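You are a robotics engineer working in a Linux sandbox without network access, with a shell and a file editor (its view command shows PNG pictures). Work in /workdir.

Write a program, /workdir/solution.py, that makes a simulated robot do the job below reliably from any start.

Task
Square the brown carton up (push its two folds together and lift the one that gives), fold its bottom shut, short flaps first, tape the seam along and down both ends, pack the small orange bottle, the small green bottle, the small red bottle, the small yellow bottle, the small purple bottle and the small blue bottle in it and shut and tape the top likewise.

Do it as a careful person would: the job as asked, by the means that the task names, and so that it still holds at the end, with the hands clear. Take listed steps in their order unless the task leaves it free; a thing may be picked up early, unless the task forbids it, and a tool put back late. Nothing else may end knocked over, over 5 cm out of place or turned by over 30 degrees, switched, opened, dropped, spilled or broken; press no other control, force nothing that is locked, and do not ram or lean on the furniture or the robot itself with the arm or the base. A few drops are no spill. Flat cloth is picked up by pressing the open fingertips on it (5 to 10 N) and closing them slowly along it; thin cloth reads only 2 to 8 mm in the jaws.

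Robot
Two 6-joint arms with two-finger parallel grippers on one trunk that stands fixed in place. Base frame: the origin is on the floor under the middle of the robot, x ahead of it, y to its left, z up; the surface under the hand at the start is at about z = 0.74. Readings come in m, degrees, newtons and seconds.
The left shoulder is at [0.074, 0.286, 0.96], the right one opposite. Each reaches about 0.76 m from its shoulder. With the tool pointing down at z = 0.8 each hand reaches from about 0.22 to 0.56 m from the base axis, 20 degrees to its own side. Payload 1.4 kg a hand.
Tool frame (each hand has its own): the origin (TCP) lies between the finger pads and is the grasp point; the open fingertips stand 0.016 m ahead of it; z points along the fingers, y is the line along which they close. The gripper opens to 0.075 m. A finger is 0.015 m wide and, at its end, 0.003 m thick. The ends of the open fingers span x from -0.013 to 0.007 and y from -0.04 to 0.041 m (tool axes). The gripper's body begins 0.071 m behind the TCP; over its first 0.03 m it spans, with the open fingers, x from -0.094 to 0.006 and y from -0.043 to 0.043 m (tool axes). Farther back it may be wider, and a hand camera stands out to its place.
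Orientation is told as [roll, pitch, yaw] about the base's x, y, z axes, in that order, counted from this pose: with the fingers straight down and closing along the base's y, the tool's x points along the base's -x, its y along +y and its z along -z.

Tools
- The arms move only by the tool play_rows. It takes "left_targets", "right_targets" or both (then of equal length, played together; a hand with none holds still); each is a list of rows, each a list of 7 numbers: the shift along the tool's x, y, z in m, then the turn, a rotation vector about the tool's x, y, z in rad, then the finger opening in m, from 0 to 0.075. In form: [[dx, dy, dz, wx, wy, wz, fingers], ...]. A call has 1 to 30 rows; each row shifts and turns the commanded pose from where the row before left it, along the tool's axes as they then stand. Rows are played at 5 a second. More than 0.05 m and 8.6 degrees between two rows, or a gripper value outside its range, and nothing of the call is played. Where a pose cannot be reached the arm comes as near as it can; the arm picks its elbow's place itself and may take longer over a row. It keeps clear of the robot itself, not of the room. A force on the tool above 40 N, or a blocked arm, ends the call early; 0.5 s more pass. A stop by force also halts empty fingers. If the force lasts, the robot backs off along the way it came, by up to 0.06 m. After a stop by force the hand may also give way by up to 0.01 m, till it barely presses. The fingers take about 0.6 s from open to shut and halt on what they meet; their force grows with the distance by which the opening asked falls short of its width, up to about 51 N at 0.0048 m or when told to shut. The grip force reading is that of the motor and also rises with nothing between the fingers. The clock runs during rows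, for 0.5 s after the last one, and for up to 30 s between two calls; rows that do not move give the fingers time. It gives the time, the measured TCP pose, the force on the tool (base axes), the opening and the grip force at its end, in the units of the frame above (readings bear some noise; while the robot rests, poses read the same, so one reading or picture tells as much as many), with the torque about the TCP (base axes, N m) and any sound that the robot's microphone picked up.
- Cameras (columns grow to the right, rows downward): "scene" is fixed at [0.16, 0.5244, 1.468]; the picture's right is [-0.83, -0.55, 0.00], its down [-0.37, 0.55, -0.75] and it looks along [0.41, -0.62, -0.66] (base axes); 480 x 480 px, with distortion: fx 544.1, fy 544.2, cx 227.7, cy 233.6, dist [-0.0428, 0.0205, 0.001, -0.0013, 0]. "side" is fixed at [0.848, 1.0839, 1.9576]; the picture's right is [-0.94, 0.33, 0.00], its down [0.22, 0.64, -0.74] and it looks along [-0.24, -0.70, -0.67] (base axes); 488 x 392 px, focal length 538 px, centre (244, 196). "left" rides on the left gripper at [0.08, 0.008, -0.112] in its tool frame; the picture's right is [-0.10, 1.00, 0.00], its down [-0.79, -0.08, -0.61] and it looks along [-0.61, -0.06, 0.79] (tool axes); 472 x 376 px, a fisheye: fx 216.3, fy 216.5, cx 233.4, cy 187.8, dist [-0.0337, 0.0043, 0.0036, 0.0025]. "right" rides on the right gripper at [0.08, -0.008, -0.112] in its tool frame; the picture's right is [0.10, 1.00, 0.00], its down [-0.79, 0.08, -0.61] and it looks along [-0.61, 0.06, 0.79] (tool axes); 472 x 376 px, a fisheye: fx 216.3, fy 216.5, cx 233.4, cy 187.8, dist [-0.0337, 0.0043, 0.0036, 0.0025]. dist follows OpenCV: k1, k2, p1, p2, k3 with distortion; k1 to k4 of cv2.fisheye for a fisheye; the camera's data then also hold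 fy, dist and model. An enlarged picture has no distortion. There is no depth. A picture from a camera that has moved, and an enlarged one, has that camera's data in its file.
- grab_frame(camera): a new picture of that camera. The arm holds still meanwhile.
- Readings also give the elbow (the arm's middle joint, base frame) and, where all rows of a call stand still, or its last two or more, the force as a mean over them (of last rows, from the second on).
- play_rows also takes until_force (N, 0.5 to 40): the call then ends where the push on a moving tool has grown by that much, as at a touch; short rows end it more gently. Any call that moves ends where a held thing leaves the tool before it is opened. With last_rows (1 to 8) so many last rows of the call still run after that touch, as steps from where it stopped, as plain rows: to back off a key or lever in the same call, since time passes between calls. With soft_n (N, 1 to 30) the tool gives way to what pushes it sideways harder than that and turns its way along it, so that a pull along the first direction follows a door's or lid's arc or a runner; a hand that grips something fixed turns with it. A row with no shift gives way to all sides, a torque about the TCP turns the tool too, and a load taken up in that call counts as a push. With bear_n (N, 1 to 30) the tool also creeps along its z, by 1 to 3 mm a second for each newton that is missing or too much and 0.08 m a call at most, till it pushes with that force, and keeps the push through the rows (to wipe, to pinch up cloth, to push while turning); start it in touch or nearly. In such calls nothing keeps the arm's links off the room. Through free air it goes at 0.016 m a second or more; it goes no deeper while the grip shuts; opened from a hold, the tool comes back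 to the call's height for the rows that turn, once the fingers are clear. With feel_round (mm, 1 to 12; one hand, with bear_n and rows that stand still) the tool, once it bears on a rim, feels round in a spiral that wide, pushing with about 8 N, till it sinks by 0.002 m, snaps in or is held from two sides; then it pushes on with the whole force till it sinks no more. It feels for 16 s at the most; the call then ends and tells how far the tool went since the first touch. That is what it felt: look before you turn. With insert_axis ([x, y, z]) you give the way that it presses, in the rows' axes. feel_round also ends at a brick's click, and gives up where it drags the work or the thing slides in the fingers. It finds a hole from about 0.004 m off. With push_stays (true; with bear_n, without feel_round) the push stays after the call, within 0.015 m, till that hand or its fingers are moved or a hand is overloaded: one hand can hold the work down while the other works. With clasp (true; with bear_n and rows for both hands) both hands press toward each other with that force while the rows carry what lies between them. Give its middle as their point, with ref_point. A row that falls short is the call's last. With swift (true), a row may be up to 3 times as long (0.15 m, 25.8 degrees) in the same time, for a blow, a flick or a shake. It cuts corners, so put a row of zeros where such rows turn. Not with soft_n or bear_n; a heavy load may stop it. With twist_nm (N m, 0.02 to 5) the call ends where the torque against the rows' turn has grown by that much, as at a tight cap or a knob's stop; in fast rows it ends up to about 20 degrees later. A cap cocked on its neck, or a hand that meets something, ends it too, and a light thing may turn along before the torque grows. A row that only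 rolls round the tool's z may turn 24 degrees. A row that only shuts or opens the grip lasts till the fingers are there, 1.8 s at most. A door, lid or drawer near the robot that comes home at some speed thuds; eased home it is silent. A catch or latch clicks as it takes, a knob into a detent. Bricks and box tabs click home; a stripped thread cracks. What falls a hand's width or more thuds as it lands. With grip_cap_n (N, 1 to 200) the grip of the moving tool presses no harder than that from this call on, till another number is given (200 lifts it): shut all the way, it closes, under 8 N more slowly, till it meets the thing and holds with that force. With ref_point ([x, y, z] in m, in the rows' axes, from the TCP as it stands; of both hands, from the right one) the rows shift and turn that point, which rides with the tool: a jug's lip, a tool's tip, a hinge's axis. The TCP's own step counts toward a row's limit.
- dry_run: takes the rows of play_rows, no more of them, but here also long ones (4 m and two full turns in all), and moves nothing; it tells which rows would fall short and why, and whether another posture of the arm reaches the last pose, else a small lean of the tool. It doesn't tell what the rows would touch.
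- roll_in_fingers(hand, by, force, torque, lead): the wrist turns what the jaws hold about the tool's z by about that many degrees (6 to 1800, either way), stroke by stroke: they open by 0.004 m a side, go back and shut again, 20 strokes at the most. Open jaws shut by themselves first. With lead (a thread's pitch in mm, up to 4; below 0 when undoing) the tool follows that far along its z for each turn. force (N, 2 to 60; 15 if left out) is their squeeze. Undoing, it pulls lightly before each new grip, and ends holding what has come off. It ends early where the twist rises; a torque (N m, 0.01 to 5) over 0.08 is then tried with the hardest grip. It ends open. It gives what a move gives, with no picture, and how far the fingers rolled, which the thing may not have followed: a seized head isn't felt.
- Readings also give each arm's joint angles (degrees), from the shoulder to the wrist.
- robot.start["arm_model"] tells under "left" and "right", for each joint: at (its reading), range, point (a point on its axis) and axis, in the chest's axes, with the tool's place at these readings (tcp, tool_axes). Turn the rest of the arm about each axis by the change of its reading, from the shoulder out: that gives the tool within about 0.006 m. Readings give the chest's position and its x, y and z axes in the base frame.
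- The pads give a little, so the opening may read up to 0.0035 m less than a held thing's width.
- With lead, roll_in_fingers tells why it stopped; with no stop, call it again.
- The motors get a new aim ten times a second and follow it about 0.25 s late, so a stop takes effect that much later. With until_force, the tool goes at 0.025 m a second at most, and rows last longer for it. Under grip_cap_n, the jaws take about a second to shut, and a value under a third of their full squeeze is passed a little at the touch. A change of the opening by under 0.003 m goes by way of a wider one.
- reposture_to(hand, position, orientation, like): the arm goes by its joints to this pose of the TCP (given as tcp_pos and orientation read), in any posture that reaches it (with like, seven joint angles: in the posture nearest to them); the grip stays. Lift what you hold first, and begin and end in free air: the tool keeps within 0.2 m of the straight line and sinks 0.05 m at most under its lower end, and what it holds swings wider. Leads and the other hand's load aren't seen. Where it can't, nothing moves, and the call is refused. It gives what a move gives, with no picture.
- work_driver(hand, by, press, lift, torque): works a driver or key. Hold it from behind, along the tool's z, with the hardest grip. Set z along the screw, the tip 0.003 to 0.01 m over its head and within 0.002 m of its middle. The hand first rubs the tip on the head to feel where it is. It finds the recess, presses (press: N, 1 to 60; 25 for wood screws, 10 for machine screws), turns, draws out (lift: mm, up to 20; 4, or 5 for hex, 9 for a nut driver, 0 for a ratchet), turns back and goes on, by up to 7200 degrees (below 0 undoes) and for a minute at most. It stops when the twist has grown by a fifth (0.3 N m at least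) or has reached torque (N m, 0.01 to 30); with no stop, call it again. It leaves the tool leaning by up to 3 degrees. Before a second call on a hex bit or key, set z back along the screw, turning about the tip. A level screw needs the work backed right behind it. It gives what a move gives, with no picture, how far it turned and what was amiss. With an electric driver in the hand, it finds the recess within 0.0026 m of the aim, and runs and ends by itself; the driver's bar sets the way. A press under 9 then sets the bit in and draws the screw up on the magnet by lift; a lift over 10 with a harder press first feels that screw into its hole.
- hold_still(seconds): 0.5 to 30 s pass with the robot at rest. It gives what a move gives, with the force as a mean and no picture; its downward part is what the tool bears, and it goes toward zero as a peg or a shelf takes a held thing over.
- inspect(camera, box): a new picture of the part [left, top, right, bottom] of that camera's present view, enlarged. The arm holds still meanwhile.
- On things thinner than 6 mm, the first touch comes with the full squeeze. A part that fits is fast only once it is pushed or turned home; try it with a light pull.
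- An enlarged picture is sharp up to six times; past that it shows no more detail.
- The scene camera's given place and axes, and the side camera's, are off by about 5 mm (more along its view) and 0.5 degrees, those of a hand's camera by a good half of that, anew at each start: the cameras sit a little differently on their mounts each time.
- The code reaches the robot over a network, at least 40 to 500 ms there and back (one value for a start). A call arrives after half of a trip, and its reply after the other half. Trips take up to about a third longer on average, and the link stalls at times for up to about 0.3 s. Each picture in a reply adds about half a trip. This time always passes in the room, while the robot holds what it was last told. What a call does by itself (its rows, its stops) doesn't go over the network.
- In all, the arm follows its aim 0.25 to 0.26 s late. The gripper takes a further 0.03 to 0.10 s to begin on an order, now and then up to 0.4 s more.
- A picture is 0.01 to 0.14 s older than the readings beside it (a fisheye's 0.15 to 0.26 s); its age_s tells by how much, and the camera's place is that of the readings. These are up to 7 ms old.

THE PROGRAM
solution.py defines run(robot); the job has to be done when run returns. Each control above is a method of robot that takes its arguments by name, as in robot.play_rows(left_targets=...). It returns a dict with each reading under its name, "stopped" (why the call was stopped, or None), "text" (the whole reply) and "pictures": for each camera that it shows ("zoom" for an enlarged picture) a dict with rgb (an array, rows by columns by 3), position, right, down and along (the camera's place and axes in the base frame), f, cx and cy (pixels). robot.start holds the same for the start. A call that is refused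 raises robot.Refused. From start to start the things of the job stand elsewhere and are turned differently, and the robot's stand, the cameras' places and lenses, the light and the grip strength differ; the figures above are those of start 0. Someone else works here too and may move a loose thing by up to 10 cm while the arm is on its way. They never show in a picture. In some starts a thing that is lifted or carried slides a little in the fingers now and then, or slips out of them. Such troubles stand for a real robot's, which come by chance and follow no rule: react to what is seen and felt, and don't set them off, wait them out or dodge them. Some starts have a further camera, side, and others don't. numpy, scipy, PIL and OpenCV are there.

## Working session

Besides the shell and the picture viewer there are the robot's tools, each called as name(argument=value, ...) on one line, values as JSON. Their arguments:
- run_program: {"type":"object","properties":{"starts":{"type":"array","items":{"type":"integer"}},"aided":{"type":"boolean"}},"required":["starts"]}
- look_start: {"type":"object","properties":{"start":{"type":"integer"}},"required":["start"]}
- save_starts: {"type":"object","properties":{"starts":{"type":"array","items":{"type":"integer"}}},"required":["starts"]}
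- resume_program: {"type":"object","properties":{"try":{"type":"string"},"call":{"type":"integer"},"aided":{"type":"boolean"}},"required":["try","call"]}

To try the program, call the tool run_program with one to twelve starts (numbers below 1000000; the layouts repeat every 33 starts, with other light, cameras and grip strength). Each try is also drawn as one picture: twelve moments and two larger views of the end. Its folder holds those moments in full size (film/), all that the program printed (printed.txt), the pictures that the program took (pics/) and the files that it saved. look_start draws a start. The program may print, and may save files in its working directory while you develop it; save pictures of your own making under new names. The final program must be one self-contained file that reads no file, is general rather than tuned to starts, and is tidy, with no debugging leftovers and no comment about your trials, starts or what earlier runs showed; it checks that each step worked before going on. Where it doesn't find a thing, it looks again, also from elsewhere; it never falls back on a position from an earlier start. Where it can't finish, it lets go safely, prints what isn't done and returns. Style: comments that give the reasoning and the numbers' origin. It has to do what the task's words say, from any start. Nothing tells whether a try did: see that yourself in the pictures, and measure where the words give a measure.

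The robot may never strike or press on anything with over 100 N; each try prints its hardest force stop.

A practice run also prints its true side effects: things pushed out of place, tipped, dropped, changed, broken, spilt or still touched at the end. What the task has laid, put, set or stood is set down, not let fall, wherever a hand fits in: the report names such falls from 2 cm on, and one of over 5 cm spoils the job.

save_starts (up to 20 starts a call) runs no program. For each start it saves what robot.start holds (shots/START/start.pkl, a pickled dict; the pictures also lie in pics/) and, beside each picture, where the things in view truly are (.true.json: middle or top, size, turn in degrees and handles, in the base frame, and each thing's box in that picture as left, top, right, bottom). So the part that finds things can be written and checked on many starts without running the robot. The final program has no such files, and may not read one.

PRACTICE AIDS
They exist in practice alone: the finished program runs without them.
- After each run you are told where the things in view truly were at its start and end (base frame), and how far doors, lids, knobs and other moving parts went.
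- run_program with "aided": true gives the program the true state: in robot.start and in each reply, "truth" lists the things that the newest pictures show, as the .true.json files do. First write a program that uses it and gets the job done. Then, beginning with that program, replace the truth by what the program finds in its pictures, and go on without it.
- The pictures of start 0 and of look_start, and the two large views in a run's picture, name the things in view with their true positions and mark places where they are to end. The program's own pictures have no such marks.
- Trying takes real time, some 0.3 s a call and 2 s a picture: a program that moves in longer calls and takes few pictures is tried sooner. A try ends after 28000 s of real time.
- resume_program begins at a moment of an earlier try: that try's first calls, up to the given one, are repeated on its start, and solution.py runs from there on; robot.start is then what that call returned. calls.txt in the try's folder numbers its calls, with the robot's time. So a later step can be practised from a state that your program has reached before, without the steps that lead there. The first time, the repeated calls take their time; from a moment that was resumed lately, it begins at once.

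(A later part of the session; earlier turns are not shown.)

```bash
cd /workdir; cat src/base.py
```

```text
import re

import cv2
import numpy as np
from scipy.optimize import linear_sum_assignment
from scipy.spatial.transform import Rotation

TABLE = 0.74
HANDS = ("left", "right")
SIDE = {"left": 1.0, "right": -1.0}
OPEN = 0.075
X, Y, Z = np.eye(3)
DOWN = np.diag([-1.0, 1.0, -1.0])


def vec(*a):
    return np.array(a, float)


def unit(v):
    v = np.asarray(v, float)
    return v / np.linalg.norm(v)


def rot(axis, deg):
    return Rotation.from_rotvec(unit(axis) * np.radians(deg)).as_matrix()


def pose(p, R=None):
    T = np.eye(4)
    T[:3, 3] = p
    if R is not None:
        T[:3, :3] = R
    return T


def inv(T):
    return pose(-T[:3, :3].T @ T[:3, 3], T[:3, :3].T)


def apply(T, P):
    return np.asarray(P, float) @ T[:3, :3].T + T[:3, 3]


def shifted(T, d):
    return pose(T[:3, 3] + d, T[:3, :3])


def turned(T, point, axis, deg):
    R = rot(axis, deg)
    return pose(point + R @ (T[:3, 3] - point), R @ T[:3, :3])


def axes(z, x=None, y=None):
    z = unit(z)
    if y is None:
        y = unit(np.cross(z, x))
        return np.column_stack([np.cross(y, z), y, z])
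    x = unit(np.cross(y, z))
    return np.column_stack([x, np.cross(z, x), z])


def rotvec(R):
    return Rotation.from_matrix(R).as_rotvec()


def blend(A, B, s):
    w = rotvec(A[:3, :3].T @ B[:3, :3])
    return pose((1 - s) * A[:3, 3] + s * B[:3, 3], A[:3, :3] @ Rotation.from_rotvec(s * w).as_matrix())


def gap(A, B):
    return np.linalg.norm(A[:3, 3] - B[:3, 3]), np.degrees(np.linalg.norm(rotvec(A[:3, :3].T @ B[:3, :3])))


def wrap(deg):
    return (deg + 180.0) % 360.0 - 180.0


def level(v):
    return v * vec(1, 1, 0)


def yaw_of(T):
    return atan2d(T[1, 0], T[0, 0])


def cosd(a):
    return np.cos(np.radians(a))


def sind(a):
    return np.sin(np.radians(a))


def atan2d(a, b):
    return np.degrees(np.arctan2(a, b))


# Arm lengths, from the joint points in robot.start["arm_model"].
UPPER, FORE, WRIST, FORE_BEND = 0.264, 0.2523, 0.074, 13.76
WRIST_TO_TCP = vec(0.044, 0.0, 0.1665)
LIMITS = np.array([[-148, 173], [-88, 118], [16, 175], [-88, 88], [2, 178], [-118, 118]], float)
TIP = vec(0.0, 0.0, 0.016)


def ik(hand, T):
    s = SIDE[hand]
    R = T[:3, :3]
    w = T[:3, 3] - R @ WRIST_TO_TCP - vec(0.06, 0.3 * s, 0.96)
    az = atan2d(w[1], w[0])
    out, nrm = vec(cosd(az), sind(az), 0), vec(-sind(az), cosd(az), 0)
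    z = R[:, 2]
    elev = atan2d(z[2], z @ out)
    if elev > 90:
        elev -= 360
    side = np.degrees(np.arcsin(np.clip(z @ nrm, -1, 1)))
    r, h = w @ out - 0.02 - WRIST * cosd(elev), w[2] - WRIST * sind(elev)
    c = (r * r + h * h - UPPER ** 2 - FORE ** 2) / (2 * UPPER * FORE)
    bend = np.degrees(np.arccos(np.clip(c, -1, 1)))
    up = atan2d(h, r) + atan2d(FORE * sind(bend), UPPER + FORE * cosd(bend))
    j2, j3 = 90 - up, bend + FORE_BEND
    x0 = sind(elev) * out - cosd(elev) * Z
    roll = atan2d(np.cross(x0, R[:, 0]) @ z, x0 @ R[:, 0])
    return vec(-s * az, j2, j3 - 300 * max(c - 1, 0), 90 - j2 - j3 - elev, 90 + s * side, -s * roll)


def fk(hand, q, points=False):
    s = SIDE[hand]
    az = -s * q[0]
    out, nrm = vec(cosd(az), sind(az), 0), vec(-sind(az), cosd(az), 0)
    def way(e):
        return cosd(e) * out + sind(e) * Z
    elev = 90 - q[1] - q[2] - q[3]
    sh = vec(0.06, 0.3 * s, 0.96) + 0.02 * out
    el = sh + UPPER * way(90 - q[1])
    wr = el + FORE * way(90 + FORE_BEND - q[1] - q[2])
    w = wr + WRIST * way(elev)
    side = s * (q[4] - 90)
    z = cosd(side) * way(elev) + sind(side) * nrm
    x0 = way(elev - 90)
    x = cosd(q[5]) * x0 - s * sind(q[5]) * np.cross(z, x0)
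    R = np.column_stack([x, np.cross(z, x), z])
    T = pose(w + R @ WRIST_TO_TCP, R)
    return (T, np.array([sh, el, wr, w])) if points else T


def margin(hand, T):
    """How many degrees the joints are from their limits. A wrist near the shoulder's axis counts as a limit too."""
    q, aside = ik(hand, T), np.hypot(*(apply(T, -WRIST_TO_TCP)[:2] - (0.06, 0.3 * SIDE[hand])))
    bend = q[2] - LIMITS[2, 0]
    return min((q - LIMITS[:, 0]).min(), (LIMITS[:, 1] - q).min(), 400 * (aside - 0.12), max(bend, 0) ** 2 / 45)


# A finger as balls (x, z, radius): its straight front edge, and its back, which stops a flap along a slope of 47 degrees.
FINGER_BALLS = [(0.0, 0.012, 0.004), (-0.002, -0.012, 0.007), (-0.005, -0.036, 0.011), (-0.008, -0.06, 0.014),
                (-0.019, -0.008, 0.007), (-0.033, -0.023, 0.009), (-0.047, -0.038, 0.011), (-0.062, -0.056, 0.013)]


def gripper(hand, opening):
    """Balls (x, y, z, radius) that cover the fingers, their racks, the motor and the camera, in the tool's axes."""
    balls = [(x, s * (opening / 2 + 0.7 * r), z, r) for x, z, r in FINGER_BALLS for s in (-1, 1)]
    balls += [(x, s * (0.045 - opening / 4), -0.085, 0.016) for x in (-0.01, -0.044, -0.078) for s in (-1, 1)]
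    balls += [(-0.044, 0, z, 0.031) for z in (-0.11, -0.14, -0.17)]
    return balls + [(0.02, 0, -0.122, 0.008), (0.05, 0, -0.122, 0.008), (0.08, 0.008 * SIDE[hand], -0.112, 0.018)]


def body(hand, T, opening=0.0, held=()):
    """Balls (centres, radii) that cover the hand and the arm."""
    balls = np.array([*gripper(hand, opening), *held])
    shoulder, elbow, wrist, centre = fk(hand, ik(hand, T), True)[1]
    across = unit(np.cross(shoulder - vec(0.06, 0.3 * SIDE[hand], 0.96), Z))
    knee = elbow + 0.06 * rot(across, 90 - FORE_BEND) @ unit(wrist - elbow)
    motor = centre + 0.066 * np.cross(across, unit(centre - wrist))
    arm = np.vstack([np.linspace(wrist, motor, 3)[1:], np.linspace(wrist, knee, 6), np.linspace(elbow, shoulder, 5)[:3]])
    return np.vstack([apply(T, balls[:, :3]), arm]), np.r_[balls[:, 3], 0.036, 0.036, np.linspace(0.036, 0.07, 6), np.full(3, 0.06)]


def tool(back, left, yaw):
    """The tool's axes when it is turned by yaw and its wrist then leans back (to the robot) and to the left."""
    return Rotation.from_rotvec(np.radians([-left, -back, 0])).as_matrix() @ rot(Z, yaw) @ DOWN


def bearing(hand, p):
    return atan2d(p[1] - 0.3 * SIDE[hand], p[0] - 0.06)


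def reaching(hand, p, lean, turn=0.0):
    """The tool's axes when it leans from p toward its own shoulder, which gives it the longest reach."""
    return rot(Z, bearing(hand, p) + turn) @ tool(lean, 0, 0)


# The table, the plate that the arms stand on, the mast between them, and the side on which the table stands against a wall.
FIXED = [(pose(vec(0.7, 0, TABLE - 0.1)), vec(0.5, 1, 0.1)), (pose(vec(0, 0, 0.88)), vec(0.145, 0.45, 0.03)),
         (pose(vec(0, 0, 1.3)), vec(0.06, 0.06, 0.5)), (pose(vec(0.5, -0.7, 1)), vec(1, 0.2, 1))]


def room(balls, solids):
    """The least distance between balls and boxes (pose, half sizes)."""
    least = 1.0
    for T, half in solids:
        d = np.abs(apply(inv(T), balls[0])) - half
        least = min(least, (np.linalg.norm(np.maximum(d, 0), axis=1) + np.minimum(d.max(1), 0) - balls[1]).min())
    return least


def apart(a, b):
    return (np.linalg.norm(a[0][:, None] - b[0], axis=2) - a[1][:, None] - b[1]).min()


def at(p, R, ref=TIP):
    """The tool pose that has the tool's point ref at p."""
    return pose(np.asarray(p, float) - R @ ref, R)


def project(cam, P):
    d = np.asarray(P, float) - cam["position"]
    x, y, z = d @ cam["right"], d @ cam["down"], d @ cam["along"]
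    if cam.get("model") == "fisheye":
        r = np.maximum(np.hypot(x, y), 1e-9)
        t, k = np.arctan2(r, z), cam["dist"]
        s = t * (1 + k[0] * t ** 2 + k[1] * t ** 4 + k[2] * t ** 6 + k[3] * t ** 8) / r
        a, b = x * s, y * s
    else:
        z = np.maximum(z, 1e-3)
        a, b = x / z, y / z
        if cam.get("model") == "radial":
            k1, k2, p1, p2, k3 = cam["dist"]
            r2 = a * a + b * b
            s = 1 + k1 * r2 + k2 * r2 ** 2 + k3 * r2 ** 3
            a, b = a * s + 2 * p1 * a * b + p2 * (r2 + 2 * a * a), b * s + p1 * (r2 + 2 * b * b) + 2 * p2 * a * b
    return np.stack([cam["f"] * a + cam["cx"], cam.get("fy", cam["f"]) * b + cam["cy"]], -1)


# Joint stiffness (N m / rad) and the lag that friction causes (degrees), from command against reading.
STIFF = vec(80, 80, 80, 10, 10, 10)
LAG = vec(0.37, 1.05, 0.95, 1.15, 0.9, 0.7)
CREEP = vec(6, 10, 8, 3, 4, 2.5)
STRIDE = vec(4.5, 4, 5, 7, 7, 7.5)
NONE = np.zeros(3)


def jacobian(hand, q, ref=TIP):
    T, (shoulder, elbow, wrist, centre) = fk(hand, q, True)
    s, p = SIDE[hand], apply(T, ref)
    across = vec(sind(s * q[0]), cosd(q[0]), 0)
    turns = np.array([-s * Z, across, across, across, s * np.cross(unit(centre - wrist), across), -s * T[:3, 2]])
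    return np.cross(turns, p - np.array([vec(0.06, 0.3 * s, 0), shoulder, elbow, wrist, centre, centre])).T


class Trouble(Exception):
    """A step did not work."""


class Arms:
    def __init__(self, robot):
        self.robot = robot
        self.last = robot.start if "left_tcp_pos" in robot.start else robot.hold_still(seconds=0.5)
        self.cmd, self.goal, self.push, self.lead, self.trim = {}, {}, {}, {}, {}
        self.grip = {h: OPEN if self.width(h) > 0.07 else 0.0 for h in HANDS}
        self.things, self.heard = list, []
        self.sag = {h: np.zeros(6) for h in HANDS}
        self.off = {h: np.zeros(6) for h in HANDS}
        self.load = {h: (0.0, NONE) for h in HANDS}
        self.point = {h: TIP for h in HANDS}
        self.held = {h: np.zeros((0, 4)) for h in HANDS}
        self.rebase(*HANDS)

    def rebase(self, *hands):
        for h in hands:
            self.cmd[h], self.goal[h] = self.reading(h), self.read(h)
            self.push[h], self.trim[h], self.lead[h] = NONE, NONE, np.zeros(6)

    def reading(self, hand):
        return pose(self.last[hand + "_tcp_pos"], Rotation.from_euler("xyz", self.last[hand + "_orientation"], degrees=True).as_matrix() @ DOWN)

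    def read(self, hand):
        return fk(hand, ik(hand, self.reading(hand)) + self.off[hand])

    def correct(self, hand, off):
        """Takes a new estimate of how far the joints truly are from their readings; the arm stays where it is."""
        self.goal[hand] = fk(hand, ik(hand, self.goal[hand]) + off - self.off[hand])
        self.off[hand] = off

    def tip(self, hand):
        return apply(self.read(hand), self.point[hand])

    def miss(self, hand):
        return apply(self.goal[hand], self.point[hand]) - self.tip(hand)

    def width(self, hand):
        return self.last[hand + "_grip_width"]

    def force(self, hand):
        return np.array(self.last.get(hand + "_mean force", self.last[hand + "_ft_force"]))

    def command(self, hand, T, push, most=17.0):
        q = ik(hand, T)
        step = q - ik(hand, self.goal[hand])
        if np.abs(step).max() > 1e-6:
            self.lead[hand] = np.clip(step / 0.2 * CREEP, -LAG, LAG)
        self.goal[hand], self.push[hand] = T, push
        weight, middle = self.load[hand]
        torque = jacobian(hand, q, self.point[hand]).T @ push + jacobian(hand, q, middle)[2] * weight
        aim, ahead = ik(hand, shifted(T, self.trim[hand])) - self.off[hand], self.lead[hand] + self.sag[hand] + np.degrees(torque / STIFF)
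        # A tool that stays 20 degrees behind its command is taken for blocked.
        twist = gap(fk(hand, aim), fk(hand, aim + ahead))[1]
        self.twist = max(getattr(self, "twist", 0), twist)  # DBG
        return fk(hand, np.clip(aim + ahead * most / max(twist, most), *LIMITS.T))

    def parted(self, aims, least):
        """The aims, moved till they have the least gaps to the other arm and to the robot's body, and the gaps that they have."""
        for _ in range(4):
            balls = {h: body(h, aims.get(h, self.cmd[h]), self.grip[h]) for h in HANDS}
            gaps, moves = np.ones(2), {h: NONE for h in aims}
            for h in aims:
                P, radii = balls[h]
                stand = np.vstack([P.clip(T[:3, 3] - half, T[:3, 3] + half) for T, half in FIXED[1:3]]), 0.0
                for k, (Q, others) in enumerate((balls[HANDS[h == "left"]], stand)):
                    d = np.linalg.norm(P[:, None] - Q, axis=2) - radii[:, None] - others
                    i, j = np.unravel_index(d.argmin(), d.shape)
                    gaps[k] = min(gaps[k], d[i, j])
                    moves[h] = moves[h] + unit(P[i] - Q[j] + 1e-6) * max(least[k] - d[i, j], 0) / (1 if k else len(aims))
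            if (gaps > least - 0.001).all():
                break
            self.parting = np.maximum(getattr(self, "parting", 0), least - gaps)  # DBG
            aims = {h: shifted(T, moves[h]) for h, T in aims.items()}
        return aims, gaps

    def rows(self, steps, least):
        """The rows for as many steps as fit into one call, the commands at their end, the step of each row, and the least gaps."""
        rows, cmd, owners, nearest = {h + "_targets": [] for h in steps[0][0]}, dict(self.cmd), [], 1.0
        for i, (aims, openings) in enumerate(steps):
            aims, gaps = self.parted(aims, least)
            parts = 1 + int(max((gap(cmd[h], aims[h]) / vec(0.049, 8.5)).max() for h in aims))
            if parts + len(owners) > 30:
                break
            owners, nearest = owners + [i] * parts, np.minimum(nearest, gaps)
            for h in aims:
                for T in [blend(cmd[h], aims[h], (k + 1) / parts) for k in range(parts)]:
                    D, cmd[h] = inv(cmd[h]) @ T, T
                    rows[h + "_targets"].append([float(a) for a in (*D[:3, 3], *rotvec(D[:3, :3]), openings[h])])
        return rows, cmd, owners, nearest

    def eased(self, hand, path):
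        """Draws a long last row out, so that the arm does not swing past its end and stick there."""
        before, (T, opening, push) = path[-2][0] if len(path) > 1 else self.goal[hand], path[-1]
        step = np.abs(ik(hand, T) - ik(hand, before)).max()
        shares = (0.5, 0.78, 0.92, 1) if step > 2.5 else (0.55, 0.85, 1) if step > 0.8 else (1,)
        return path[:-1] + [(blend(before, T, s), opening, push) for s in shares]

    def play(self, paths, twist=17.0):
        """paths: {hand: [(pose, opening, push), ...]}, one entry a row."""
        paths, steps, done, least = {h: self.eased(h, p) for h, p in paths.items()}, [], 0, vec(0.002, 0.01)
        for h, p in paths.items():  # DBG
            T = min((r[0] for r in p), key=lambda T: margin(h, T))  # DBG
            if margin(h, T) < -1: print("   limit", h, ik(h, T).round())  # DBG
        for i in range(max(map(len, paths.values()))):
            row = {h: path[min(i, len(path) - 1)] for h, path in paths.items()}
            self.grip.update({h: opening for h, (_, opening, _) in row.items()})
            steps.append(({h: self.command(h, T, push, twist) for h, (T, _, push) in row.items()}, dict(self.grip)))
        if self.twist > 17: print('   twist', self.robot.n + 1, round(self.twist)); self.twist = 0  # DBG
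        while done < len(steps):
            rows, cmd, owners, nearest = self.rows(steps[done:], least)
            # The robot keeps the commanded poses clear of itself, though a hand that presses never gets to its own.
            answer = self.robot.dry_run(**rows)["text"] if nearest.min() < 0.05 else ""
            met = np.array(["other arm" in answer, "robot's body" in answer]) & (least < 0.05)
            if met.any():
                least = np.where(met, np.maximum(least, nearest) + 0.006, least)
                continue
            if np.any(getattr(self, 'parting', 0)): print('   parted', self.robot.n + 1, np.round(self.parting * 1000), np.round(least * 1000)); self.parting = 0  # DBG
            self.last, self.cmd = self.robot.play_rows(**rows), cmd
            self.heard += [sound for line in self.last["text"].split("\n") if "heard" in line for sound in re.findall(r"\brip\b|\bsnap\b", line)]
            stop = self.last["stopped"]
            if stop or "out of reach" in self.last["text"]: print("!!", self.robot.n, (stop or "")[:120], [l[:6] + l[50:] for l in self.last["text"].split("\n") if "reach" in l], nearest)  # DBG
            if stop:
                # A stop takes the push off both hands. One that presses may be taken for blocked, and then goes on more gently.
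                row = re.search(r"row (\d+).*blocked", stop)
                if row and twist > 13 and any(self.push[h].any() for h in paths):
                    self.cmd, done = {h: self.reading(h) for h in HANDS}, done + owners[int(row.group(1)) - 1]
                    later = {h: paths.get(h, [])[done:] or [(self.goal[h], self.grip[h], self.push[h])] for h in HANDS}
                    return self.play({h: [(*p[0][:2], s * p[0][2]) for s in (0.4, 0.7)] + p for h, p in later.items()}, twist - 2)
                self.rebase(*HANDS)
                raise Trouble(stop.split("): ")[-1].split(";")[0])
            if "out of reach" in self.last["text"]:
                pushes = dict(self.push)
                self.rebase(*paths)
                self.cmd.update({h: self.command(h, self.goal[h], pushes[h]) for h in paths})
                raise Trouble("a pose was out of reach")
            done += owners[-1] + 1

    def path(self, hand, goals=None, grip=None, push=NONE, speed=0.15, spin=40.0):
        T, poses, F = self.goal[hand], [], pose(self.point[hand])
        for G in [T] if goals is None else [goals] if isinstance(goals, np.ndarray) else goals:
            d, a = gap(T, G)
            n = 1 + int(max(d / (0.2 * speed), a / (0.2 * spin), 0 if poses else np.linalg.norm(push - self.push[hand]) / 3))
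            poses += [blend(T @ F, G @ F, (i + 1) / n) @ inv(F) for i in range(n)]
            T = G
        pushes = np.linspace(self.push[hand], push, len(poses) + 1)[1:]
        return [(T, self.grip[hand] if grip is None else grip, f) for T, f in zip(poses, pushes)]

    def freedom(self, hand, opening):
        """A function that tells how far a pose is from the things, from the other arm and from the joints' limits."""
        other = HANDS[hand == "left"]
        # A hand that presses is commanded well beyond its true place, and the robot guards the commanded place too.
        arm = [np.concatenate(both) for both in zip(*(body(other, T[other], self.grip[other], self.held[other]) for T in (self.goal, self.cmd)))]
        things = self.things()

        def free(T):
            balls = body(hand, T, opening, self.held[hand])
            return vec(room(balls, things), room(balls, FIXED), apart(balls, arm) - 0.01, margin(hand, T) / 250)

        return free

    def travel(self, hand, G, grip=None):
        """Goes to G through free air, by a short detour that keeps clear of the things and the other arm."""
        S, self.trim[hand] = self.goal[hand], NONE
        self.grip[hand] = min(self.grip[hand], OPEN if grip is None else grip)
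        free = self.freedom(hand, self.grip[hand])
        ends, chance = [(T, free(T) - 0.003) for T in (S, G)], np.random.default_rng(0)
        first, last = ik(hand, S), ik(hand, G)

        def way(via):
            stops = [first, *via, last]
            return [fk(hand, q) for a, b in zip(stops, stops[1:]) for q in np.linspace(a, b, int(1.99 + np.abs((a - b) / STRIDE).max()))[1:]] or [G]

        def cost(via, bound):
            length, lack = np.linalg.norm(np.diff([first, *via, last], axis=0) / STRIDE, axis=1).sum(), 0.0
            for T in sorted(way(via), key=lambda T: chance.random()):
                # Close to the two ends no more room is asked for than they have themselves.
                lack = max(lack, (np.min([f + 0.25 * gap(T, E)[0] for E, f in ends], axis=0).clip(max=0.025) - free(T)).max())
                if length + 5000 * lack > bound:
                    break
            return length + 5000 * lack, lack, via

        def exits(T):
            ways = [ik(hand, shifted(T, d)) for d in (NONE, -0.06 * T[:3, 2], 0.06 * Z, 0.13 * Z, 0.1 * Z - 0.06 * T[:3, 2])]
            return [(q, q - vec(outward, 0, 0, 0, 0, 0)) for outward in (0, 25, 50) for q in ways]

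        best = (1e9,)
        for via in [p + q[::-1] for p in exits(S) for q in exits(G)]:
            best = min(best, cost(np.array(via), best[0]), key=lambda c: c[0])
        for n in range(600):
            if best[1] < n * 1e-5:
                break
            best = min(best, cost(best[2] + chance.normal(size=6) * STRIDE * chance.choice((0.5, 1.5, 4)) * chance.choice(2, (4, 1)), best[0]), key=lambda c: c[0])
        if best[1] > 0.004: print("   tight travel", hand, round(best[1] * 1000), [(f * 1000).round() for _, f in ends])  # DBG
        rows = [(T, self.grip[hand], NONE) for T in way(best[2])]
        self.play({hand: rows if grip is None else self.eased(hand, rows) + [(G, grip, NONE)]})
        self.learn(hand)

    def move(self, hand, goals=None, **how):
        return self.play({hand: self.path(hand, goals, **how)})

    def both(self, left, right, pushes=(NONE, NONE), grips=(None, None), **how):
        return self.play({h: self.path(h, G, g, f, **how) for h, G, g, f in zip(HANDS, (left, right), grips, pushes)})

    def follow(self, paths, *steered, normal=NONE):
        """Plays the paths, then adds to the steered hands' aim what they have stayed short of it, except along normal."""
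        self.play(paths)
        for h in steered:
            trim = self.trim[h] + 0.7 * self.miss(h)
            self.trim[h] = np.clip(trim - (trim @ normal) * normal, -0.025, 0.025)

    def fingers(self, hand, opening):
        self.play({hand: [(self.goal[hand], opening, self.push[hand])]})
        return self.width(hand)

    def ease_off(self, *hands):
        """Takes the push off where the hand is: a fingertip that is lifted while it still sticks drags the carton along."""
        for h in hands:
            self.goal[h], self.trim[h] = shifted(self.goal[h], -self.miss(h)), NONE
        self.play({h: self.path(h) for h in hands})

    def carry(self, hand, balls=np.zeros((0, 4)), point=TIP, weight=0.0, middle=NONE):
        """Notes what the hand holds (nothing, if nothing is given), in the tool's axes."""
        self.held[hand], self.point[hand], self.load[hand] = balls, point, (weight, middle)

    def learn(self, hand):
        """After a move through free air: what the joints have stayed off their goal is their sag in this posture."""
        e = ik(hand, self.goal[hand]) - ik(hand, self.read(hand))
        self.sag[hand] = np.clip(self.sag[hand] + 0.7 * e, -3, 3)
        return e

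    def settle(self, hand, within=0.002):
        for _ in range(3):
            e = self.learn(hand)
            if np.linalg.norm(self.miss(hand)) < within:
                return
            self.lead[hand] = np.where(np.abs(e) > 0.15 * vec(1, 1, 1, 2, 2, 4), np.sign(e) * LAG, 0.5 * self.lead[hand])
            self.fingers(hand, self.grip[hand])
```

```bash
cd /workdir; cat src/job2.py
```

```text
# The gun as balls, and the two grips on its handle. Only the second leaves the wrist room for the whole stroke.
GUN_BALLS = np.array([(*p, 0.031) for p in ROLL + ring(0.027, n=6)] + [(0.1, -0.025, 0, 0.028)] +
                     [(0.138, -0.045, z, 0.016) for z in (-0.014, 0.014)] + [(x, -0.018, 0, 0.017) for x in (-0.05, -0.08, -0.11, -0.14)])
CARRY_GRIP = at(vec(-0.052, -0.018, -0.018), rot(Y, -25) @ DOWN)
WORK_GRIP = at(vec(-0.047, -0.018, -0.018), rot(Z, 180) @ DOWN)
GUN_WEIGHT = 4.3


def gun_stand(S):
    """Where the gun lies ready: at the table's edge, turned so far that the wrist gets round to the working grip."""
    p = vec(max(S.edge + 0.035, 0.27), min(0.27, S.gun_home[1, 3] - 0.045), TABLE + GUN_HEIGHT)
    return at(p, rot(Z, bearing("left", p) + 72), level(WORK_GRIP[:3, 3]))


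def take_gun(A, S, grip):
    for _ in range(5):
        guess = S.gun
        A.travel("left", shifted(guess @ grip, 0.1 * Z), 0.06)
        S.gun = gun_in(S.view("left"))
        if S.gun is None:
            S.gun = guess
            find_gun(A, S)
        elif (gap(S.gun, guess) < vec(0.025, 12)).all():
            T = S.gun @ grip
            print("   gun", (S.gun[:3, 3] - TRUTH["blue tape gun"]["centre"]).round(3), round(yaw_of(S.gun) - TRUTH["blue tape gun"]["yaw"])) if not MOCK else 0  # DBG
            A.move("left", backed(T, 0.045), speed=0.08)
            A.settle("left")
            A.move("left", T, speed=0.06)
            A.settle("left")
            if 0.019 < A.fingers("left", 0) < 0.026 or MOCK:
                S.gun, S.gun_home, S.taken["left"] = None, S.gun if S.gun_home is None else S.gun_home, (S.gun, grip)
                A.carry("left", np.c_[apply(inv(grip), GUN_BALLS[:, :3]), GUN_BALLS[:, 3]], weight=GUN_WEIGHT, middle=apply(inv(grip), 0.02 * X))
                A.move("left", shifted(T, 0.03 * Z), speed=0.06)
                state(A, "lifted", ["left"])  # DBG
                return
            A.fingers("left", 0.06)
    raise Trouble("the tape gun could not be gripped")


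def put_gun(A, S, G, grip):
    A.point["left"] = TIP
    A.travel("left", shifted(G @ grip, 0.025 * Z))
    A.settle("left", 0.003)
    A.move("left", G @ grip, push=-GUN_WEIGHT * Z, speed=0.03)
    A.carry("left")
    A.push["left"] = NONE
    A.ease_off("left")
    A.fingers("left", 0.06)
    state(A, "put", ["left"])  # DBG
    S.gun = G
    A.move("left", [backed(G @ grip, 0.05), shifted(backed(G @ grip, 0.05), 0.05 * Z)], speed=0.08)
    find_gun(A, S)


def ready_gun(A, S):
    if S.gun_home is None or (gap(S.gun, gun_stand(S)) > vec(0.03, 10)).any():
        take_gun(A, S, CARRY_GRIP)
        put_gun(A, S, gun_stand(S), CARRY_GRIP)


def return_gun(A, S):
    take_gun(A, S, CARRY_GRIP)
    put_gun(A, S, S.gun_home, CARRY_GRIP)
    check((gap(S.gun, S.gun_home) < vec(0.025, 15)).all(), "the tape gun is not back in its place")
    rest(A, *HANDS)


def facing(flap, angle):
    return OUT[flap] * cosd(angle) + Z * sind(angle)


def flap_point(flap, angle, along, depth, off):
    """A point at off over a flap's outer face, seen from the rim."""
    hinge = LONG * OUT[flap] - CARD * Z + along * Y if flap < RIGHT else WIDE * OUT[flap] + along * X
    return hinge + depth * facing(flap, angle + 90) + (CARD + off) * facing(flap, angle)


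class Fold:
    """A fingertip's work on one flap. lean gives the tool's axes, seen from the rim, for each angle of the flap."""

    def __init__(self, S, hand, flap, along, depth, lean, finger=0.0):
        self.S, self.A, self.hand, self.other = S, S.arms, hand, HANDS[hand == "left"]
        self.flap, self.aim, self.spot, self.lean, self.finger = flap, vec(along, depth), vec(along, depth), lean, finger
        self.opening, self.rest = min(2 * abs(finger), OPEN), 0.0

    def corner(self, angle):
        return TIP + vec(-0.005 * np.tanh(4 * facing(self.flap, angle) @ self.lean(angle)[:, 0]), self.finger, 0)

    def place(self, angle, off=0.0):
        return self.S.rim @ at(flap_point(self.flap, angle, *self.spot, off), self.lean(angle), self.corner(angle))

    def force(self, angle, brace):
        moment = (SHORT_CREASE if self.flap < RIGHT else LONG_CREASE) * np.clip(0.3 + (angle - self.rest) / (20 + self.rest / 2), 0, 1)
        # A push that slants downward helps to keep the carton in its place. With no hand to brace it, it has to be nearly plumb.
        way = np.clip(angle + 15, 0 if brace else 76, 90)
        return -moment / self.spot[1] / cosd(way - angle) * self.S.rim[:3, :3] @ facing(self.flap, way)

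    def touching(self):
        """Where the fingertip is on the flap, and the flap's angle that follows from it."""
        p = apply(inv(self.S.rim) @ self.A.read(self.hand), self.corner(self.S.angles[self.flap])) - flap_point(self.flap, 0, 0, 0, -CARD)
        depth = np.hypot(p @ OUT[self.flap], p[2])
        return vec(p[1] if self.flap < RIGHT else p[0], depth), atan2d(-p @ OUT[self.flap], p[2]) + np.degrees(CARD / depth)

    def come(self, *cameras):
        self.spot = self.aim
        self.A.travel(self.hand, shifted(self.place(self.S.angles[self.flap], 0.028), 0.01 * Z), self.opening)
        self.S.look(self.hand, *cameras, shift=1, turn=4)

    def land(self, weight, brace):
        A, self.rest = self.A, self.S.angles[self.flap]
        A.move(self.hand, [self.place(self.rest, off) for off in (0.016, 0.006)], speed=0.06)
        A.settle(self.hand)
        state(A, "ready %d" % self.flap)  # DBG
        A.play({self.hand: A.path(self.hand, self.place(self.rest), push=self.force(self.rest, brace)),
                self.other: A.path(self.other, push=-weight * Z - brace * level(self.force(self.rest, brace)))})

    def bend(self, least, end, weight=0.0, brace=0.0):
        """Bends the flap to end, or till it stalls past least. The other hand bears down with weight, and meets the share brace of the sideways push."""
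        A, S, angle, stalls = self.A, self.S, self.S.angles[self.flap], 0
        if not A.push[self.hand].any():
            self.land(weight, brace)
        # Under this load the wrists' play lets the flap stay up to 25 degrees behind the readings, so the hand looks after each part of the arc.
        for _ in range(8):
            angles = np.linspace(angle, min(angle + 28, end + 3), 7)[2:]
            A.play({self.hand: [(self.place(a), self.opening, self.force(a, brace)) for a in angles],
                    self.other: [(A.goal[self.other], A.grip[self.other], -weight * Z - brace * level(self.force(a, brace))) for a in angles]})
            S.angles[self.flap] = self.touching()[1]
            S.look(self.hand, shift=0.7, turn=3, angles=np.where(np.arange(5) == self.flap, 8, 2))
            spot, angle = self.touching()
            state(A, "fold %.0f %.0f %s" % (angles[-1], angle, (spot * 1000).round()))  # DBG
            self.spot, S.angles[self.flap] = spot + np.clip(self.aim - spot, -0.003, 0.003), angle
            check(0.018 < spot[1] < FLAP + 0.004, "the fingertip has slid off its place on the flap")
            stalls = stalls + 1 if angle < angles[0] else 0
            if angle > end - 4 or stalls >= (1 if angle > least else 3):
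                break
        check(angle > least, "the flap does not go down")
        return abs(spot[1] - self.aim[1])

    def release(self):
        """Follows the flap up till it has sprung back, to a good half of its angle, and lifts off."""
        angle, push = self.S.angles[self.flap], self.A.push[self.hand]
        self.S.angles[self.flap] = 0.55 * angle
        self.A.play({self.hand: [(self.place(angle * (0.5 + s / 2)), self.opening, s * s * push) for s in np.linspace(0.9, 0, 9)]})
        self.A.move(self.hand, shifted(self.place(angle / 2, 0.012), 0.008 * Z), speed=0.06)

    def shut(self, weight, brace):
        """Bends the flap flat with an open hand, whose other finger has to land on the opposite flap."""
        for _ in range(4):
            if self.bend(82, 92, weight, brace) < 0.008:
                return
            self.release()
            self.come()
        raise Trouble("the fingers do not come down on both flaps")


def from_left(lean):
    """The tool's axes, seen from the rim, when it leans to the left with its camera on that side."""
    return rot(X, lean) @ axes(-Z, x=-Y)


def fold_short(A, S):
    """Folds the short flaps in, and leaves one finger of the left hand standing on each."""
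    far = Fold(S, "left", FAR, -0.005, 0.043, lambda a: rot(Y, 8 - a / 11) @ from_left(32 - a / 22), 0.0375)
    near = Fold(S, "right", NEAR, 0.026, 0.031, lambda a: rot(Z, 160) @ tool(54 - a / 25, a / 30 - 22, 108), -0.0385)
    # An upright flap takes ten times the force that slides the carton, so the left hand holds the far end meanwhile.
    anchored = S.angles[FAR] < 25
    if anchored:
        pinch(A, S, "left", lambda: S.rim @ at(flap_point(FAR, S.angles[FAR], 0.008, 0.02, -CARD / 2), far.lean(0)), 0.06)
    near.come("scene")
    near.bend(78, 92, 0, float(anchored))
    if anchored:
        A.fingers("left", OPEN)
        A.move("left", far.place(S.angles[FAR], 0.018), speed=0.08)
        S.look("left", shift=0.7, turn=4)
    else:
        far.come()
    far.shut(5, 0.8)
    back = S.rim[:3, 0]
    A.both(None, [shifted(A.goal["right"], d) for d in (0.01 * Z + 0.008 * back, 0.035 * Z + 0.066 * back)], (-7 * Z, NONE))


def right_fold(S):
    """A fingertip grips only within 38 degrees of a face's normal, so it comes upright as its flap goes down."""
    def lean(a):
        return rot(Z, 160) @ tool(8 - a / 20, np.interp(a, (0, 50, 88), (-54, -50, -27)), np.interp(a, (50, 88), (-40, 7)))

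    return Fold(S, "right", RIGHT, 0.013, 0.04, lean)


def cover(A, S, right):
    """Bends the right long flap so far over the short ones that it keeps them down, and takes the left hand out from under it."""
    # Short flaps that stand above the rim wedge the long one; fingers that are deeper than 0.015 m are in its way.
    for _ in range(4):
        S.angles[[NEAR, FAR]] = 100
        S.look("left", shift=0.7, turn=3, angles=(2, 6, 6, 2, 2))
        high = A.tip("left")[2] - S.rim[2, 3] + 0.009
        state(A, "sunk %.0f" % (high * 1000), ["left"])  # DBG
        if abs(high) < 0.0025:
            break
        A.move("left", shifted(A.goal["left"], -np.clip(1.3 * high, -0.006, 0.006) * Z), push=-7 * Z, speed=0.01)
    right.come()
    right.bend(26, 44, 7, 0.9)
    A.both(None, None, (-6 * Z, 0.8 * right.force(48, 0)))
    A.move("left", backed(A.goal["left"], 0.09), speed=0.08)


def fold_long(A, S, right):
    """Folds the long flaps flat, and leaves one finger of the right hand standing on each."""
    right.bend(68, 90)
    A.move("right", push=-12 * Z)
    S.angles[[NEAR, FAR, RIGHT]] = 90
    state(A, "right down")  # DBG
    left = Fold(S, "left", LEFT, 0.044, 0.042, lambda a: rot(Y, a / 4) @ from_left(np.interp(a, (20, 90), (55, 29))) @ rot(Z, 25))
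    left.come()
    left.bend(68, 90, 12, 0.8)
    S.angles[LEFT] = 90
    # The right hand lets its flap rise and takes it down again with open fingers, so that the second one lands on the left flap.
    A.move("right", push=-5 * Z)
    right.release()
    both = Fold(S, "right", RIGHT, -0.06, 0.036, lambda a: rot(Z, 238) @ rot(Y, -34) @ DOWN, -0.037)
    both.come()
    both.bend(68, 90, 8, 0.6)
    A.both(None, None, (-3 * Z, -13 * Z))
    A.move("left", shifted(A.goal["left"], 0.04 * Z), speed=0.04)
    state(A, "held")  # DBG
    check(is_shut(S, "scene", "left"), "the long flaps do not stay down under the right hand")


def is_shut(S, *cameras):
    """Looks whether the long flaps lie flat, or have sprung up."""
    guesses = [(S.rim, np.r_[S.angles[0], 90, 90, right, left, S.angles[5:]]) for right in (90, 52) for left in (90, 52)]
    S.angles, S.maybe = guesses[0][1], guesses[1:]
    S.look(*cameras, shift=1, turn=4, angles=(1, 0, 0, 6, 6))
    return S.angles[[RIGHT, LEFT]].min() > 75


def roll_tape(A, S):
    """Rolls one strip up the near end, along the seam and down the far end. Returns how often the tape was heard to rip off its roll."""
    seam = S.rim @ pose(NONE, rot(Z, 180))
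    ahead, end, A.heard = seam[:3, 0], LONG + CARD + 0.012, []

    def gun(s, z, lean):
        return seam @ at(vec(s, 0, z), rot(Y, lean) @ np.column_stack([-Z, -X, Y]), ROLLER) @ WORK_GRIP

    def roll(place, push, hold, face=None, speed=0.025):
        paths = {"left": A.path("left", gun(*place), push=push, speed=speed, spin=15), "right": A.path("right", push=hold)}
        try:
            A.play(paths) if face is None else A.follow(paths, "left", normal=face)
        except Trouble:
            # The tape ties the gun to the carton, so the stroke goes on after a stop.
            check(A.width("left") > 0.015, "the tape gun has slipped from the hand")
        state(A, "roll %s" % (apply(inv(seam), A.tip("left")) * 1000).round(), ["left"])  # DBG

    A.travel("left", gun(-end - 0.03, -0.06, -15))
    A.move("left", gun(-end - 0.01, -0.06, -15), speed=0.05)
    A.settle("left")
    roll((-end, -0.06, -15), 5.5 * ahead, -13 * Z - 3 * ahead, speed=0.02)
    for z in (-0.035, -0.01):
        roll((-end, z, -15), 5.5 * ahead + Z, -13 * Z - 3 * ahead, ahead)
    roll((-end, 0.018, -12), 2.5 * ahead + Z, -13 * Z)
    roll((-0.07, 0.022, -12), ahead, -13 * Z)
    A.trim["left"] = level(A.trim["left"])
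    roll((-0.066, 0.016, -10), ahead - 8 * Z, -13 * Z, speed=0.02)
    roll((-0.052, 0.016, -10), 2 * ahead - 9 * Z, -13 * Z, Z)
    # The roller and the tape now hold the flaps, and the right hand makes way.
    A.ease_off("right")
    A.move("right", backed(A.goal["right"], 0.04), speed=0.05)
    behind = seam @ at(vec(-0.02, -0.04, CARD), rot(Z, 70) @ rot(Y, -28) @ DOWN)
    A.travel("right", shifted(behind, 0.03 * Z - 0.08 * seam[:3, 1]), 0)
    for s, lean in ((-0.01, 5), (0.03, 15), (0.066, 52)):
        roll((s, 0.016, lean), 2 * ahead - 8 * Z, NONE, Z)
    A.travel("right", shifted(behind, 0.015 * Z))
    A.settle("right", 0.003)
    A.move("right", behind, push=-14 * Z, speed=0.03)
    for place in ((0.085, 0.014, 52), (end + 0.006, 0.008, 52)):
        roll(place, 2 * ahead - (5 if place[0] < end else 3) * Z, -14 * Z)
    roll((end + 0.004, -0.012, 52), -2 * Z, -14 * Z)
    A.trim["left"] = NONE
    roll((end, -0.018, 52), -6 * ahead - 2 * Z, 3 * ahead - 14 * Z, speed=0.02)
    for z in (-0.045, -0.067):
        roll((end, z, 54), -6 * ahead - 2 * Z, 3 * ahead - 14 * Z, ahead)
    # Drawn 0.1 m away from the wall with the gun tipped back, the tape parts at the blade.
    for off, lean in ((0.02, 45), (0.04, 35), (0.065, 25), (0.09, 20), (0.11, 15), (0.13, 5)):
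        if off < 0.12 or A.heard[-1:] != ["snap"]:
            roll((end + off, -0.08 - off / 10, lean), NONE, -14 * Z, speed=0.03)
    A.ease_off("right")
    A.move("right", backed(A.goal["right"], 0.05), speed=0.06)
    return A.heard.count("rip")


def tape(A, S):
    take_gun(A, S, WORK_GRIP)
    A.point["left"] = apply(inv(WORK_GRIP), ROLLER)
    S.look("scene", "right", shift=0.7, turn=4, angles=(1, 0, 0, 3, 3))
    rips = roll_tape(A, S)
    rest(A, "right")
    put_gun(A, S, gun_stand(S), WORK_GRIP)
    rest(A, "left")
    print("   heard", *A.heard)  # DBG
    if not MOCK: zoom(A.robot, "scene", S.rim[:3, 3], 0.13)  # DBG
    check(is_shut(S, "scene", "right"), "the tape does not hold the flaps")
    # The tape rips once for every 0.02 m, which makes 14 times over the seam and 0.055 m down each end.
    check(rips >= 12, "the strip of tape is too short")


def clasp(A, S, depth, roll=0.0, squeeze=4.5):
    """Takes the carton between the hands at depth under its rim, rolls it about that line, and brings it to the work place.

    The two fingertips of the open left hand turn it; the shut right hand is the bearing on the other side.
    """
    def middle():
        return pose(apply(S.rim, -depth * Z), axes(Z, y=-S.rim[:3, 1]))

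    def hands(M, s, off=0.0):
        wall = (WIDE + CARD + off) * Y
        return (M @ at(wall + off * Z, rot(Y, roll * (s - 0.5)) @ rot(X, -54) @ axes(-Z, x=Y), TIP - 0.005 * X),
                M @ at(off * Z - wall, rot(Y, roll * (s - 0.5) / 5 - 24) @ rot(X, 48) @ axes(-Z, x=Y), TIP + 0.005 * X))

    for _ in range(3):
        guess = middle()
        for hand, T, opening in zip(HANDS, hands(guess, 0, 0.03), (OPEN, 0)):
            A.travel(hand, T, opening)
        S.look(*CAMERAS, angles=(1, 2, 2, 2, 2))
        if gap(middle(), guess)[0] < 0.025:
            break
    start, end = middle(), work_place(S) @ pose(NONE, rot(Z, 180))
    A.both(*(shifted(T, -0.01 * Z) for T in hands(start, 0, 0.01)), speed=0.06)
    for hand in HANDS:
        A.settle(hand, 0.003)
    A.both(*hands(start, 0), np.outer((-1, 1), squeeze * start[:3, 1]), speed=0.02)
    state(A, "clasped")  # DBG
    grip, paths, S.maybe = inv(start) @ S.rim, {hand: [] for hand in HANDS}, [(S.rim, S.angles)]
    for s, lift in [(0, 0.004), (0, 0.008)] + [(s, 0.012) for s in np.linspace(0, 1, 21)] + [(1, 0.006), (1, 0), (1, -0.004)]:
        M = blend(start, shifted(end, start[2, 3] * Z), s)
        S.rim = M @ pose(NONE, rot(Y, roll * s)) @ grip
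        S.seat()
        for hand, T in zip(HANDS, hands(shifted(middle(), lift * bool(roll) * Z), s)):
            paths[hand].append((T, A.grip[hand], -SIDE[hand] * squeeze * M[:3, 1]))
    for part in (slice(0, 9), slice(9, 16), slice(16, 23), slice(23, None)):
        A.follow({hand: path[part] for hand, path in paths.items()}, *HANDS, normal=end[:3, 1])
    state(A, "rolled")  # DBG
    A.ease_off(*HANDS)
    A.both(*hands(middle(), 1, 0.03), speed=0.05)
    S.look(*CAMERAS, angles=(1, 2, 2, 2, 2))


def arrange(A, S):
    """Before each stage: the bottles have to be out of the way, and the carton where both hands reach round it."""
    rest(A, *HANDS)
    S.look("scene", "right", angles=(1, 3, 3, 3, 3))
    for name in ("scene", "right") if S.bottles else ():
        spot_bottles(S, name)
    make_room(A, S)
    for _ in range(2):
        if S.rim[2, 2] > 0.5 and (gap(S.rim, shifted(work_place(S), S.rim[2, 3] * Z)) > vec(0.035, 12)).any():
            # Till its bottom is taped, the carton folds up again under more than 4 N.
            clasp(A, S, 0.05, squeeze=4.5 if S.angles[5] > 45 else 2.5)


def shut(A, S):
    """Folds the upper end shut, short flaps first, and tapes it."""
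    ready_gun(A, S)
    arrange(A, S)
    right = right_fold(S)
    if S.angles[RIGHT] < 35:
        fold_short(A, S)
        cover(A, S, right)
    else:
        right.come()
    fold_long(A, S, right)
    tape(A, S)


def turn_over(A, S):
    """Stands the carton on its taped end, by two quarter turns: that is as far as the left wrist rolls."""
    if S.angles[5] < 45:
        S.rim, S.angles = S.rim @ pose(-HIGH * Z, rot(Y, 180)), np.r_[180 - S.angles[0], np.zeros(4), np.full(4, 90)]
    arrange(A, S)
    for _ in range(4):
        if S.rim[2, 2] < 0.5:
            clasp(A, S, 0.056 if S.rim[2, 2] < -0.5 else 0.045, -90)
    check(S.rim[2, 2] > 0.5, "the carton does not turn over")


# Where the bottles' feet go, seen from the rim: 3 to 4 mm from the walls, and the corners first, which leaves the middle 13 mm a side.
SLOTS = [(-0.055, -0.031), (-0.055, 0.031), (0.055, -0.031), (0.055, 0.031), (0, -0.031), (0, 0.027)]


def stow(A, S, colour, slot):
    """Stands a bottle in the carton. The hand only fits near the middle, so the bottle leans that way till it is let go."""
    def holding(foot, tilt, yaw):
        return S.rim @ pose(foot + (CARD - HIGH + ROUND * sind(np.hypot(*tilt))) * Z, rot(X, tilt[0]) @ rot(Y, tilt[1]) @ rot(Z, yaw - yaw_of(hold))) @ hold

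    def merit(foot, tilt, yaw):
        T = holding(foot, tilt, yaw)
        return min(room(body("right", shifted(T, 0.006 * Z), 0.036), walls), margin("right", shifted(T, 0.06 * Z)) / 1500) - 0.0005 * np.hypot(*tilt)

    hold = take_bottle(A, S, colour, (12, 20, 28))
    foot, entry, walls = vec(*slot, 0), vec(0.3 * slot[0], 0.75 * slot[1], 0), S.solids()
    tilts = grid(np.arange(-10, 11, 2.5), np.arange(-10, 11, 2.5), 0)[:, :2]
    tilt, yaw = max(((t, yaw) for t in tilts for yaw in (0, -20, 20, -40, 40, 80)), key=lambda c: merit(foot, *c))
    first = max(tilts, key=lambda t: merit(entry, t, yaw))
    print("   stow", slot, tilt, yaw, first, round(merit(foot, tilt, yaw) * 1000))  # DBG
    # Over the flaps the arm reaches only with the bottle leaning toward it.
    A.travel("right", holding(entry + 0.2 * Z, (-6, 22), yaw))
    S.look("scene", "right", shift=1, turn=4, angles=(1, 2, 2, 2, 2))
    A.move("right", [holding(entry + 0.2 * Z, (-6, 22), yaw), holding(entry + 0.122 * Z, first / 2 + (0, 6), yaw)], speed=0.08)
    S.look("right", shift=0.5, turn=2, angles=(0, 1, 1, 1, 1))
    A.move("right", holding(entry + 0.118 * Z, first / 2 + (0, 6), yaw), speed=0.05)
    A.settle("right")
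    try:
        for T in (holding(entry + 0.07 * Z, first, yaw), holding(entry + 0.012 * Z, first, yaw), holding(foot + 0.008 * Z, tilt, yaw)):
            A.follow({"right": A.path("right", T, speed=0.05)}, "right")
            state(A, "in", ["right"])  # DBG
        set_bottle(A, holding(foot, tilt, yaw), 0.044)
    except Trouble:
        # A bottle that leaves the fingers between the walls is in the carton all the same.
        if 0.024 < A.width("right") < 0.04:
            A.move("right", [holding(entry + z * Z, first / 2 + (0, 6), yaw) for z in (0.07, 0.15)], speed=0.06)
            raise
        A.carry("right")
    S.packed.append(colour)
    A.move("right", [shifted(A.goal["right"], 0.025 * Z), holding(entry + 0.11 * Z, (0, 6), yaw)], speed=0.06)
    S.view("right"); stowed(S)  # DBG


def pack(A, S):
    arrange(A, S)
    for colour in HUES:
        if colour not in S.packed:
            stow(A, S, colour, SLOTS[len(S.packed)])


def worked(step, A, *more):
    try:
        step(A, *more)
    except (Trouble, A.robot.Refused) as trouble:
        print("Trouble: %s." % trouble)
        troubled(A)  # DBG
        return False
    return True


def withdraw(A, hand):
    if 0.001 < A.width(hand) < 0.045:
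        A.fingers(hand, 0.045)
    A.move(hand, shifted(backed(A.goal[hand], 0.03), 0.01 * Z), speed=0.06)


def let_go(A, S):
    """Frees the hands after a failed step. What they still carry goes back to where it was taken from."""
    worked(Arms.ease_off, A, *HANDS)
    empty = [hand for hand in HANDS if not len(A.held[hand]) or A.width(hand) < 0.015]
    for hand in empty:
        A.carry(hand)
        worked(withdraw, A, hand)
    for hand, put in zip(HANDS, (put_gun, stand_bottle)):
        if hand not in empty:
            worked(put, A, S, *S.taken[hand])
    for hand in HANDS:
        if not len(A.held[hand]):
            worked(rest, A, hand)


def take_stock(A, S):
    """Looks how things stand after a failed step."""
    check(not any(len(A.held[hand]) for hand in HANDS), "a hand is not free")
    if not S.bottles and not S.packed:
        return
    # Let go, a folded flap springs back to 50 degrees, unless tape or a long flap keeps it down.
    sprung = np.r_[S.angles[0], S.angles[1:5].clip(max=50), S.angles[5:]]
    if sprung[RIGHT] > 25:
        sprung[[NEAR, FAR]] = 80
    S.angles, S.maybe = sprung, S.maybe + [(S.rim, S.angles)]
    doubt = (2, 0, 0, 18, 0) if lies_flat(S) else np.r_[8, 4 + sprung[1:5].clip(0, 40) / 4]
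    worked(lambda A: S.look("scene", shift=3, turn=12, angles=doubt), A)
    for hand in HANDS:
        overlook(A, S, hand, 0.2 * SIDE[hand])
    S.look(*CAMERAS, shift=2, turn=8, angles=doubt)
    find_gun(A, S)
    find_bottles(A, S)


STEPS = [("find the things", survey), ("square the carton up", square_up), ("shut and tape the bottom", shut), ("turn the carton over", turn_over),
         ("pack the bottles", pack), ("shut and tape the top", shut), ("put the tape gun back", return_gun)]


def achieved(step, A, S):
    for again in range(4):
        if (not again or worked(take_stock, A, S)) and worked(step, A, S):
            return True
        let_go(A, S)
    return False
```

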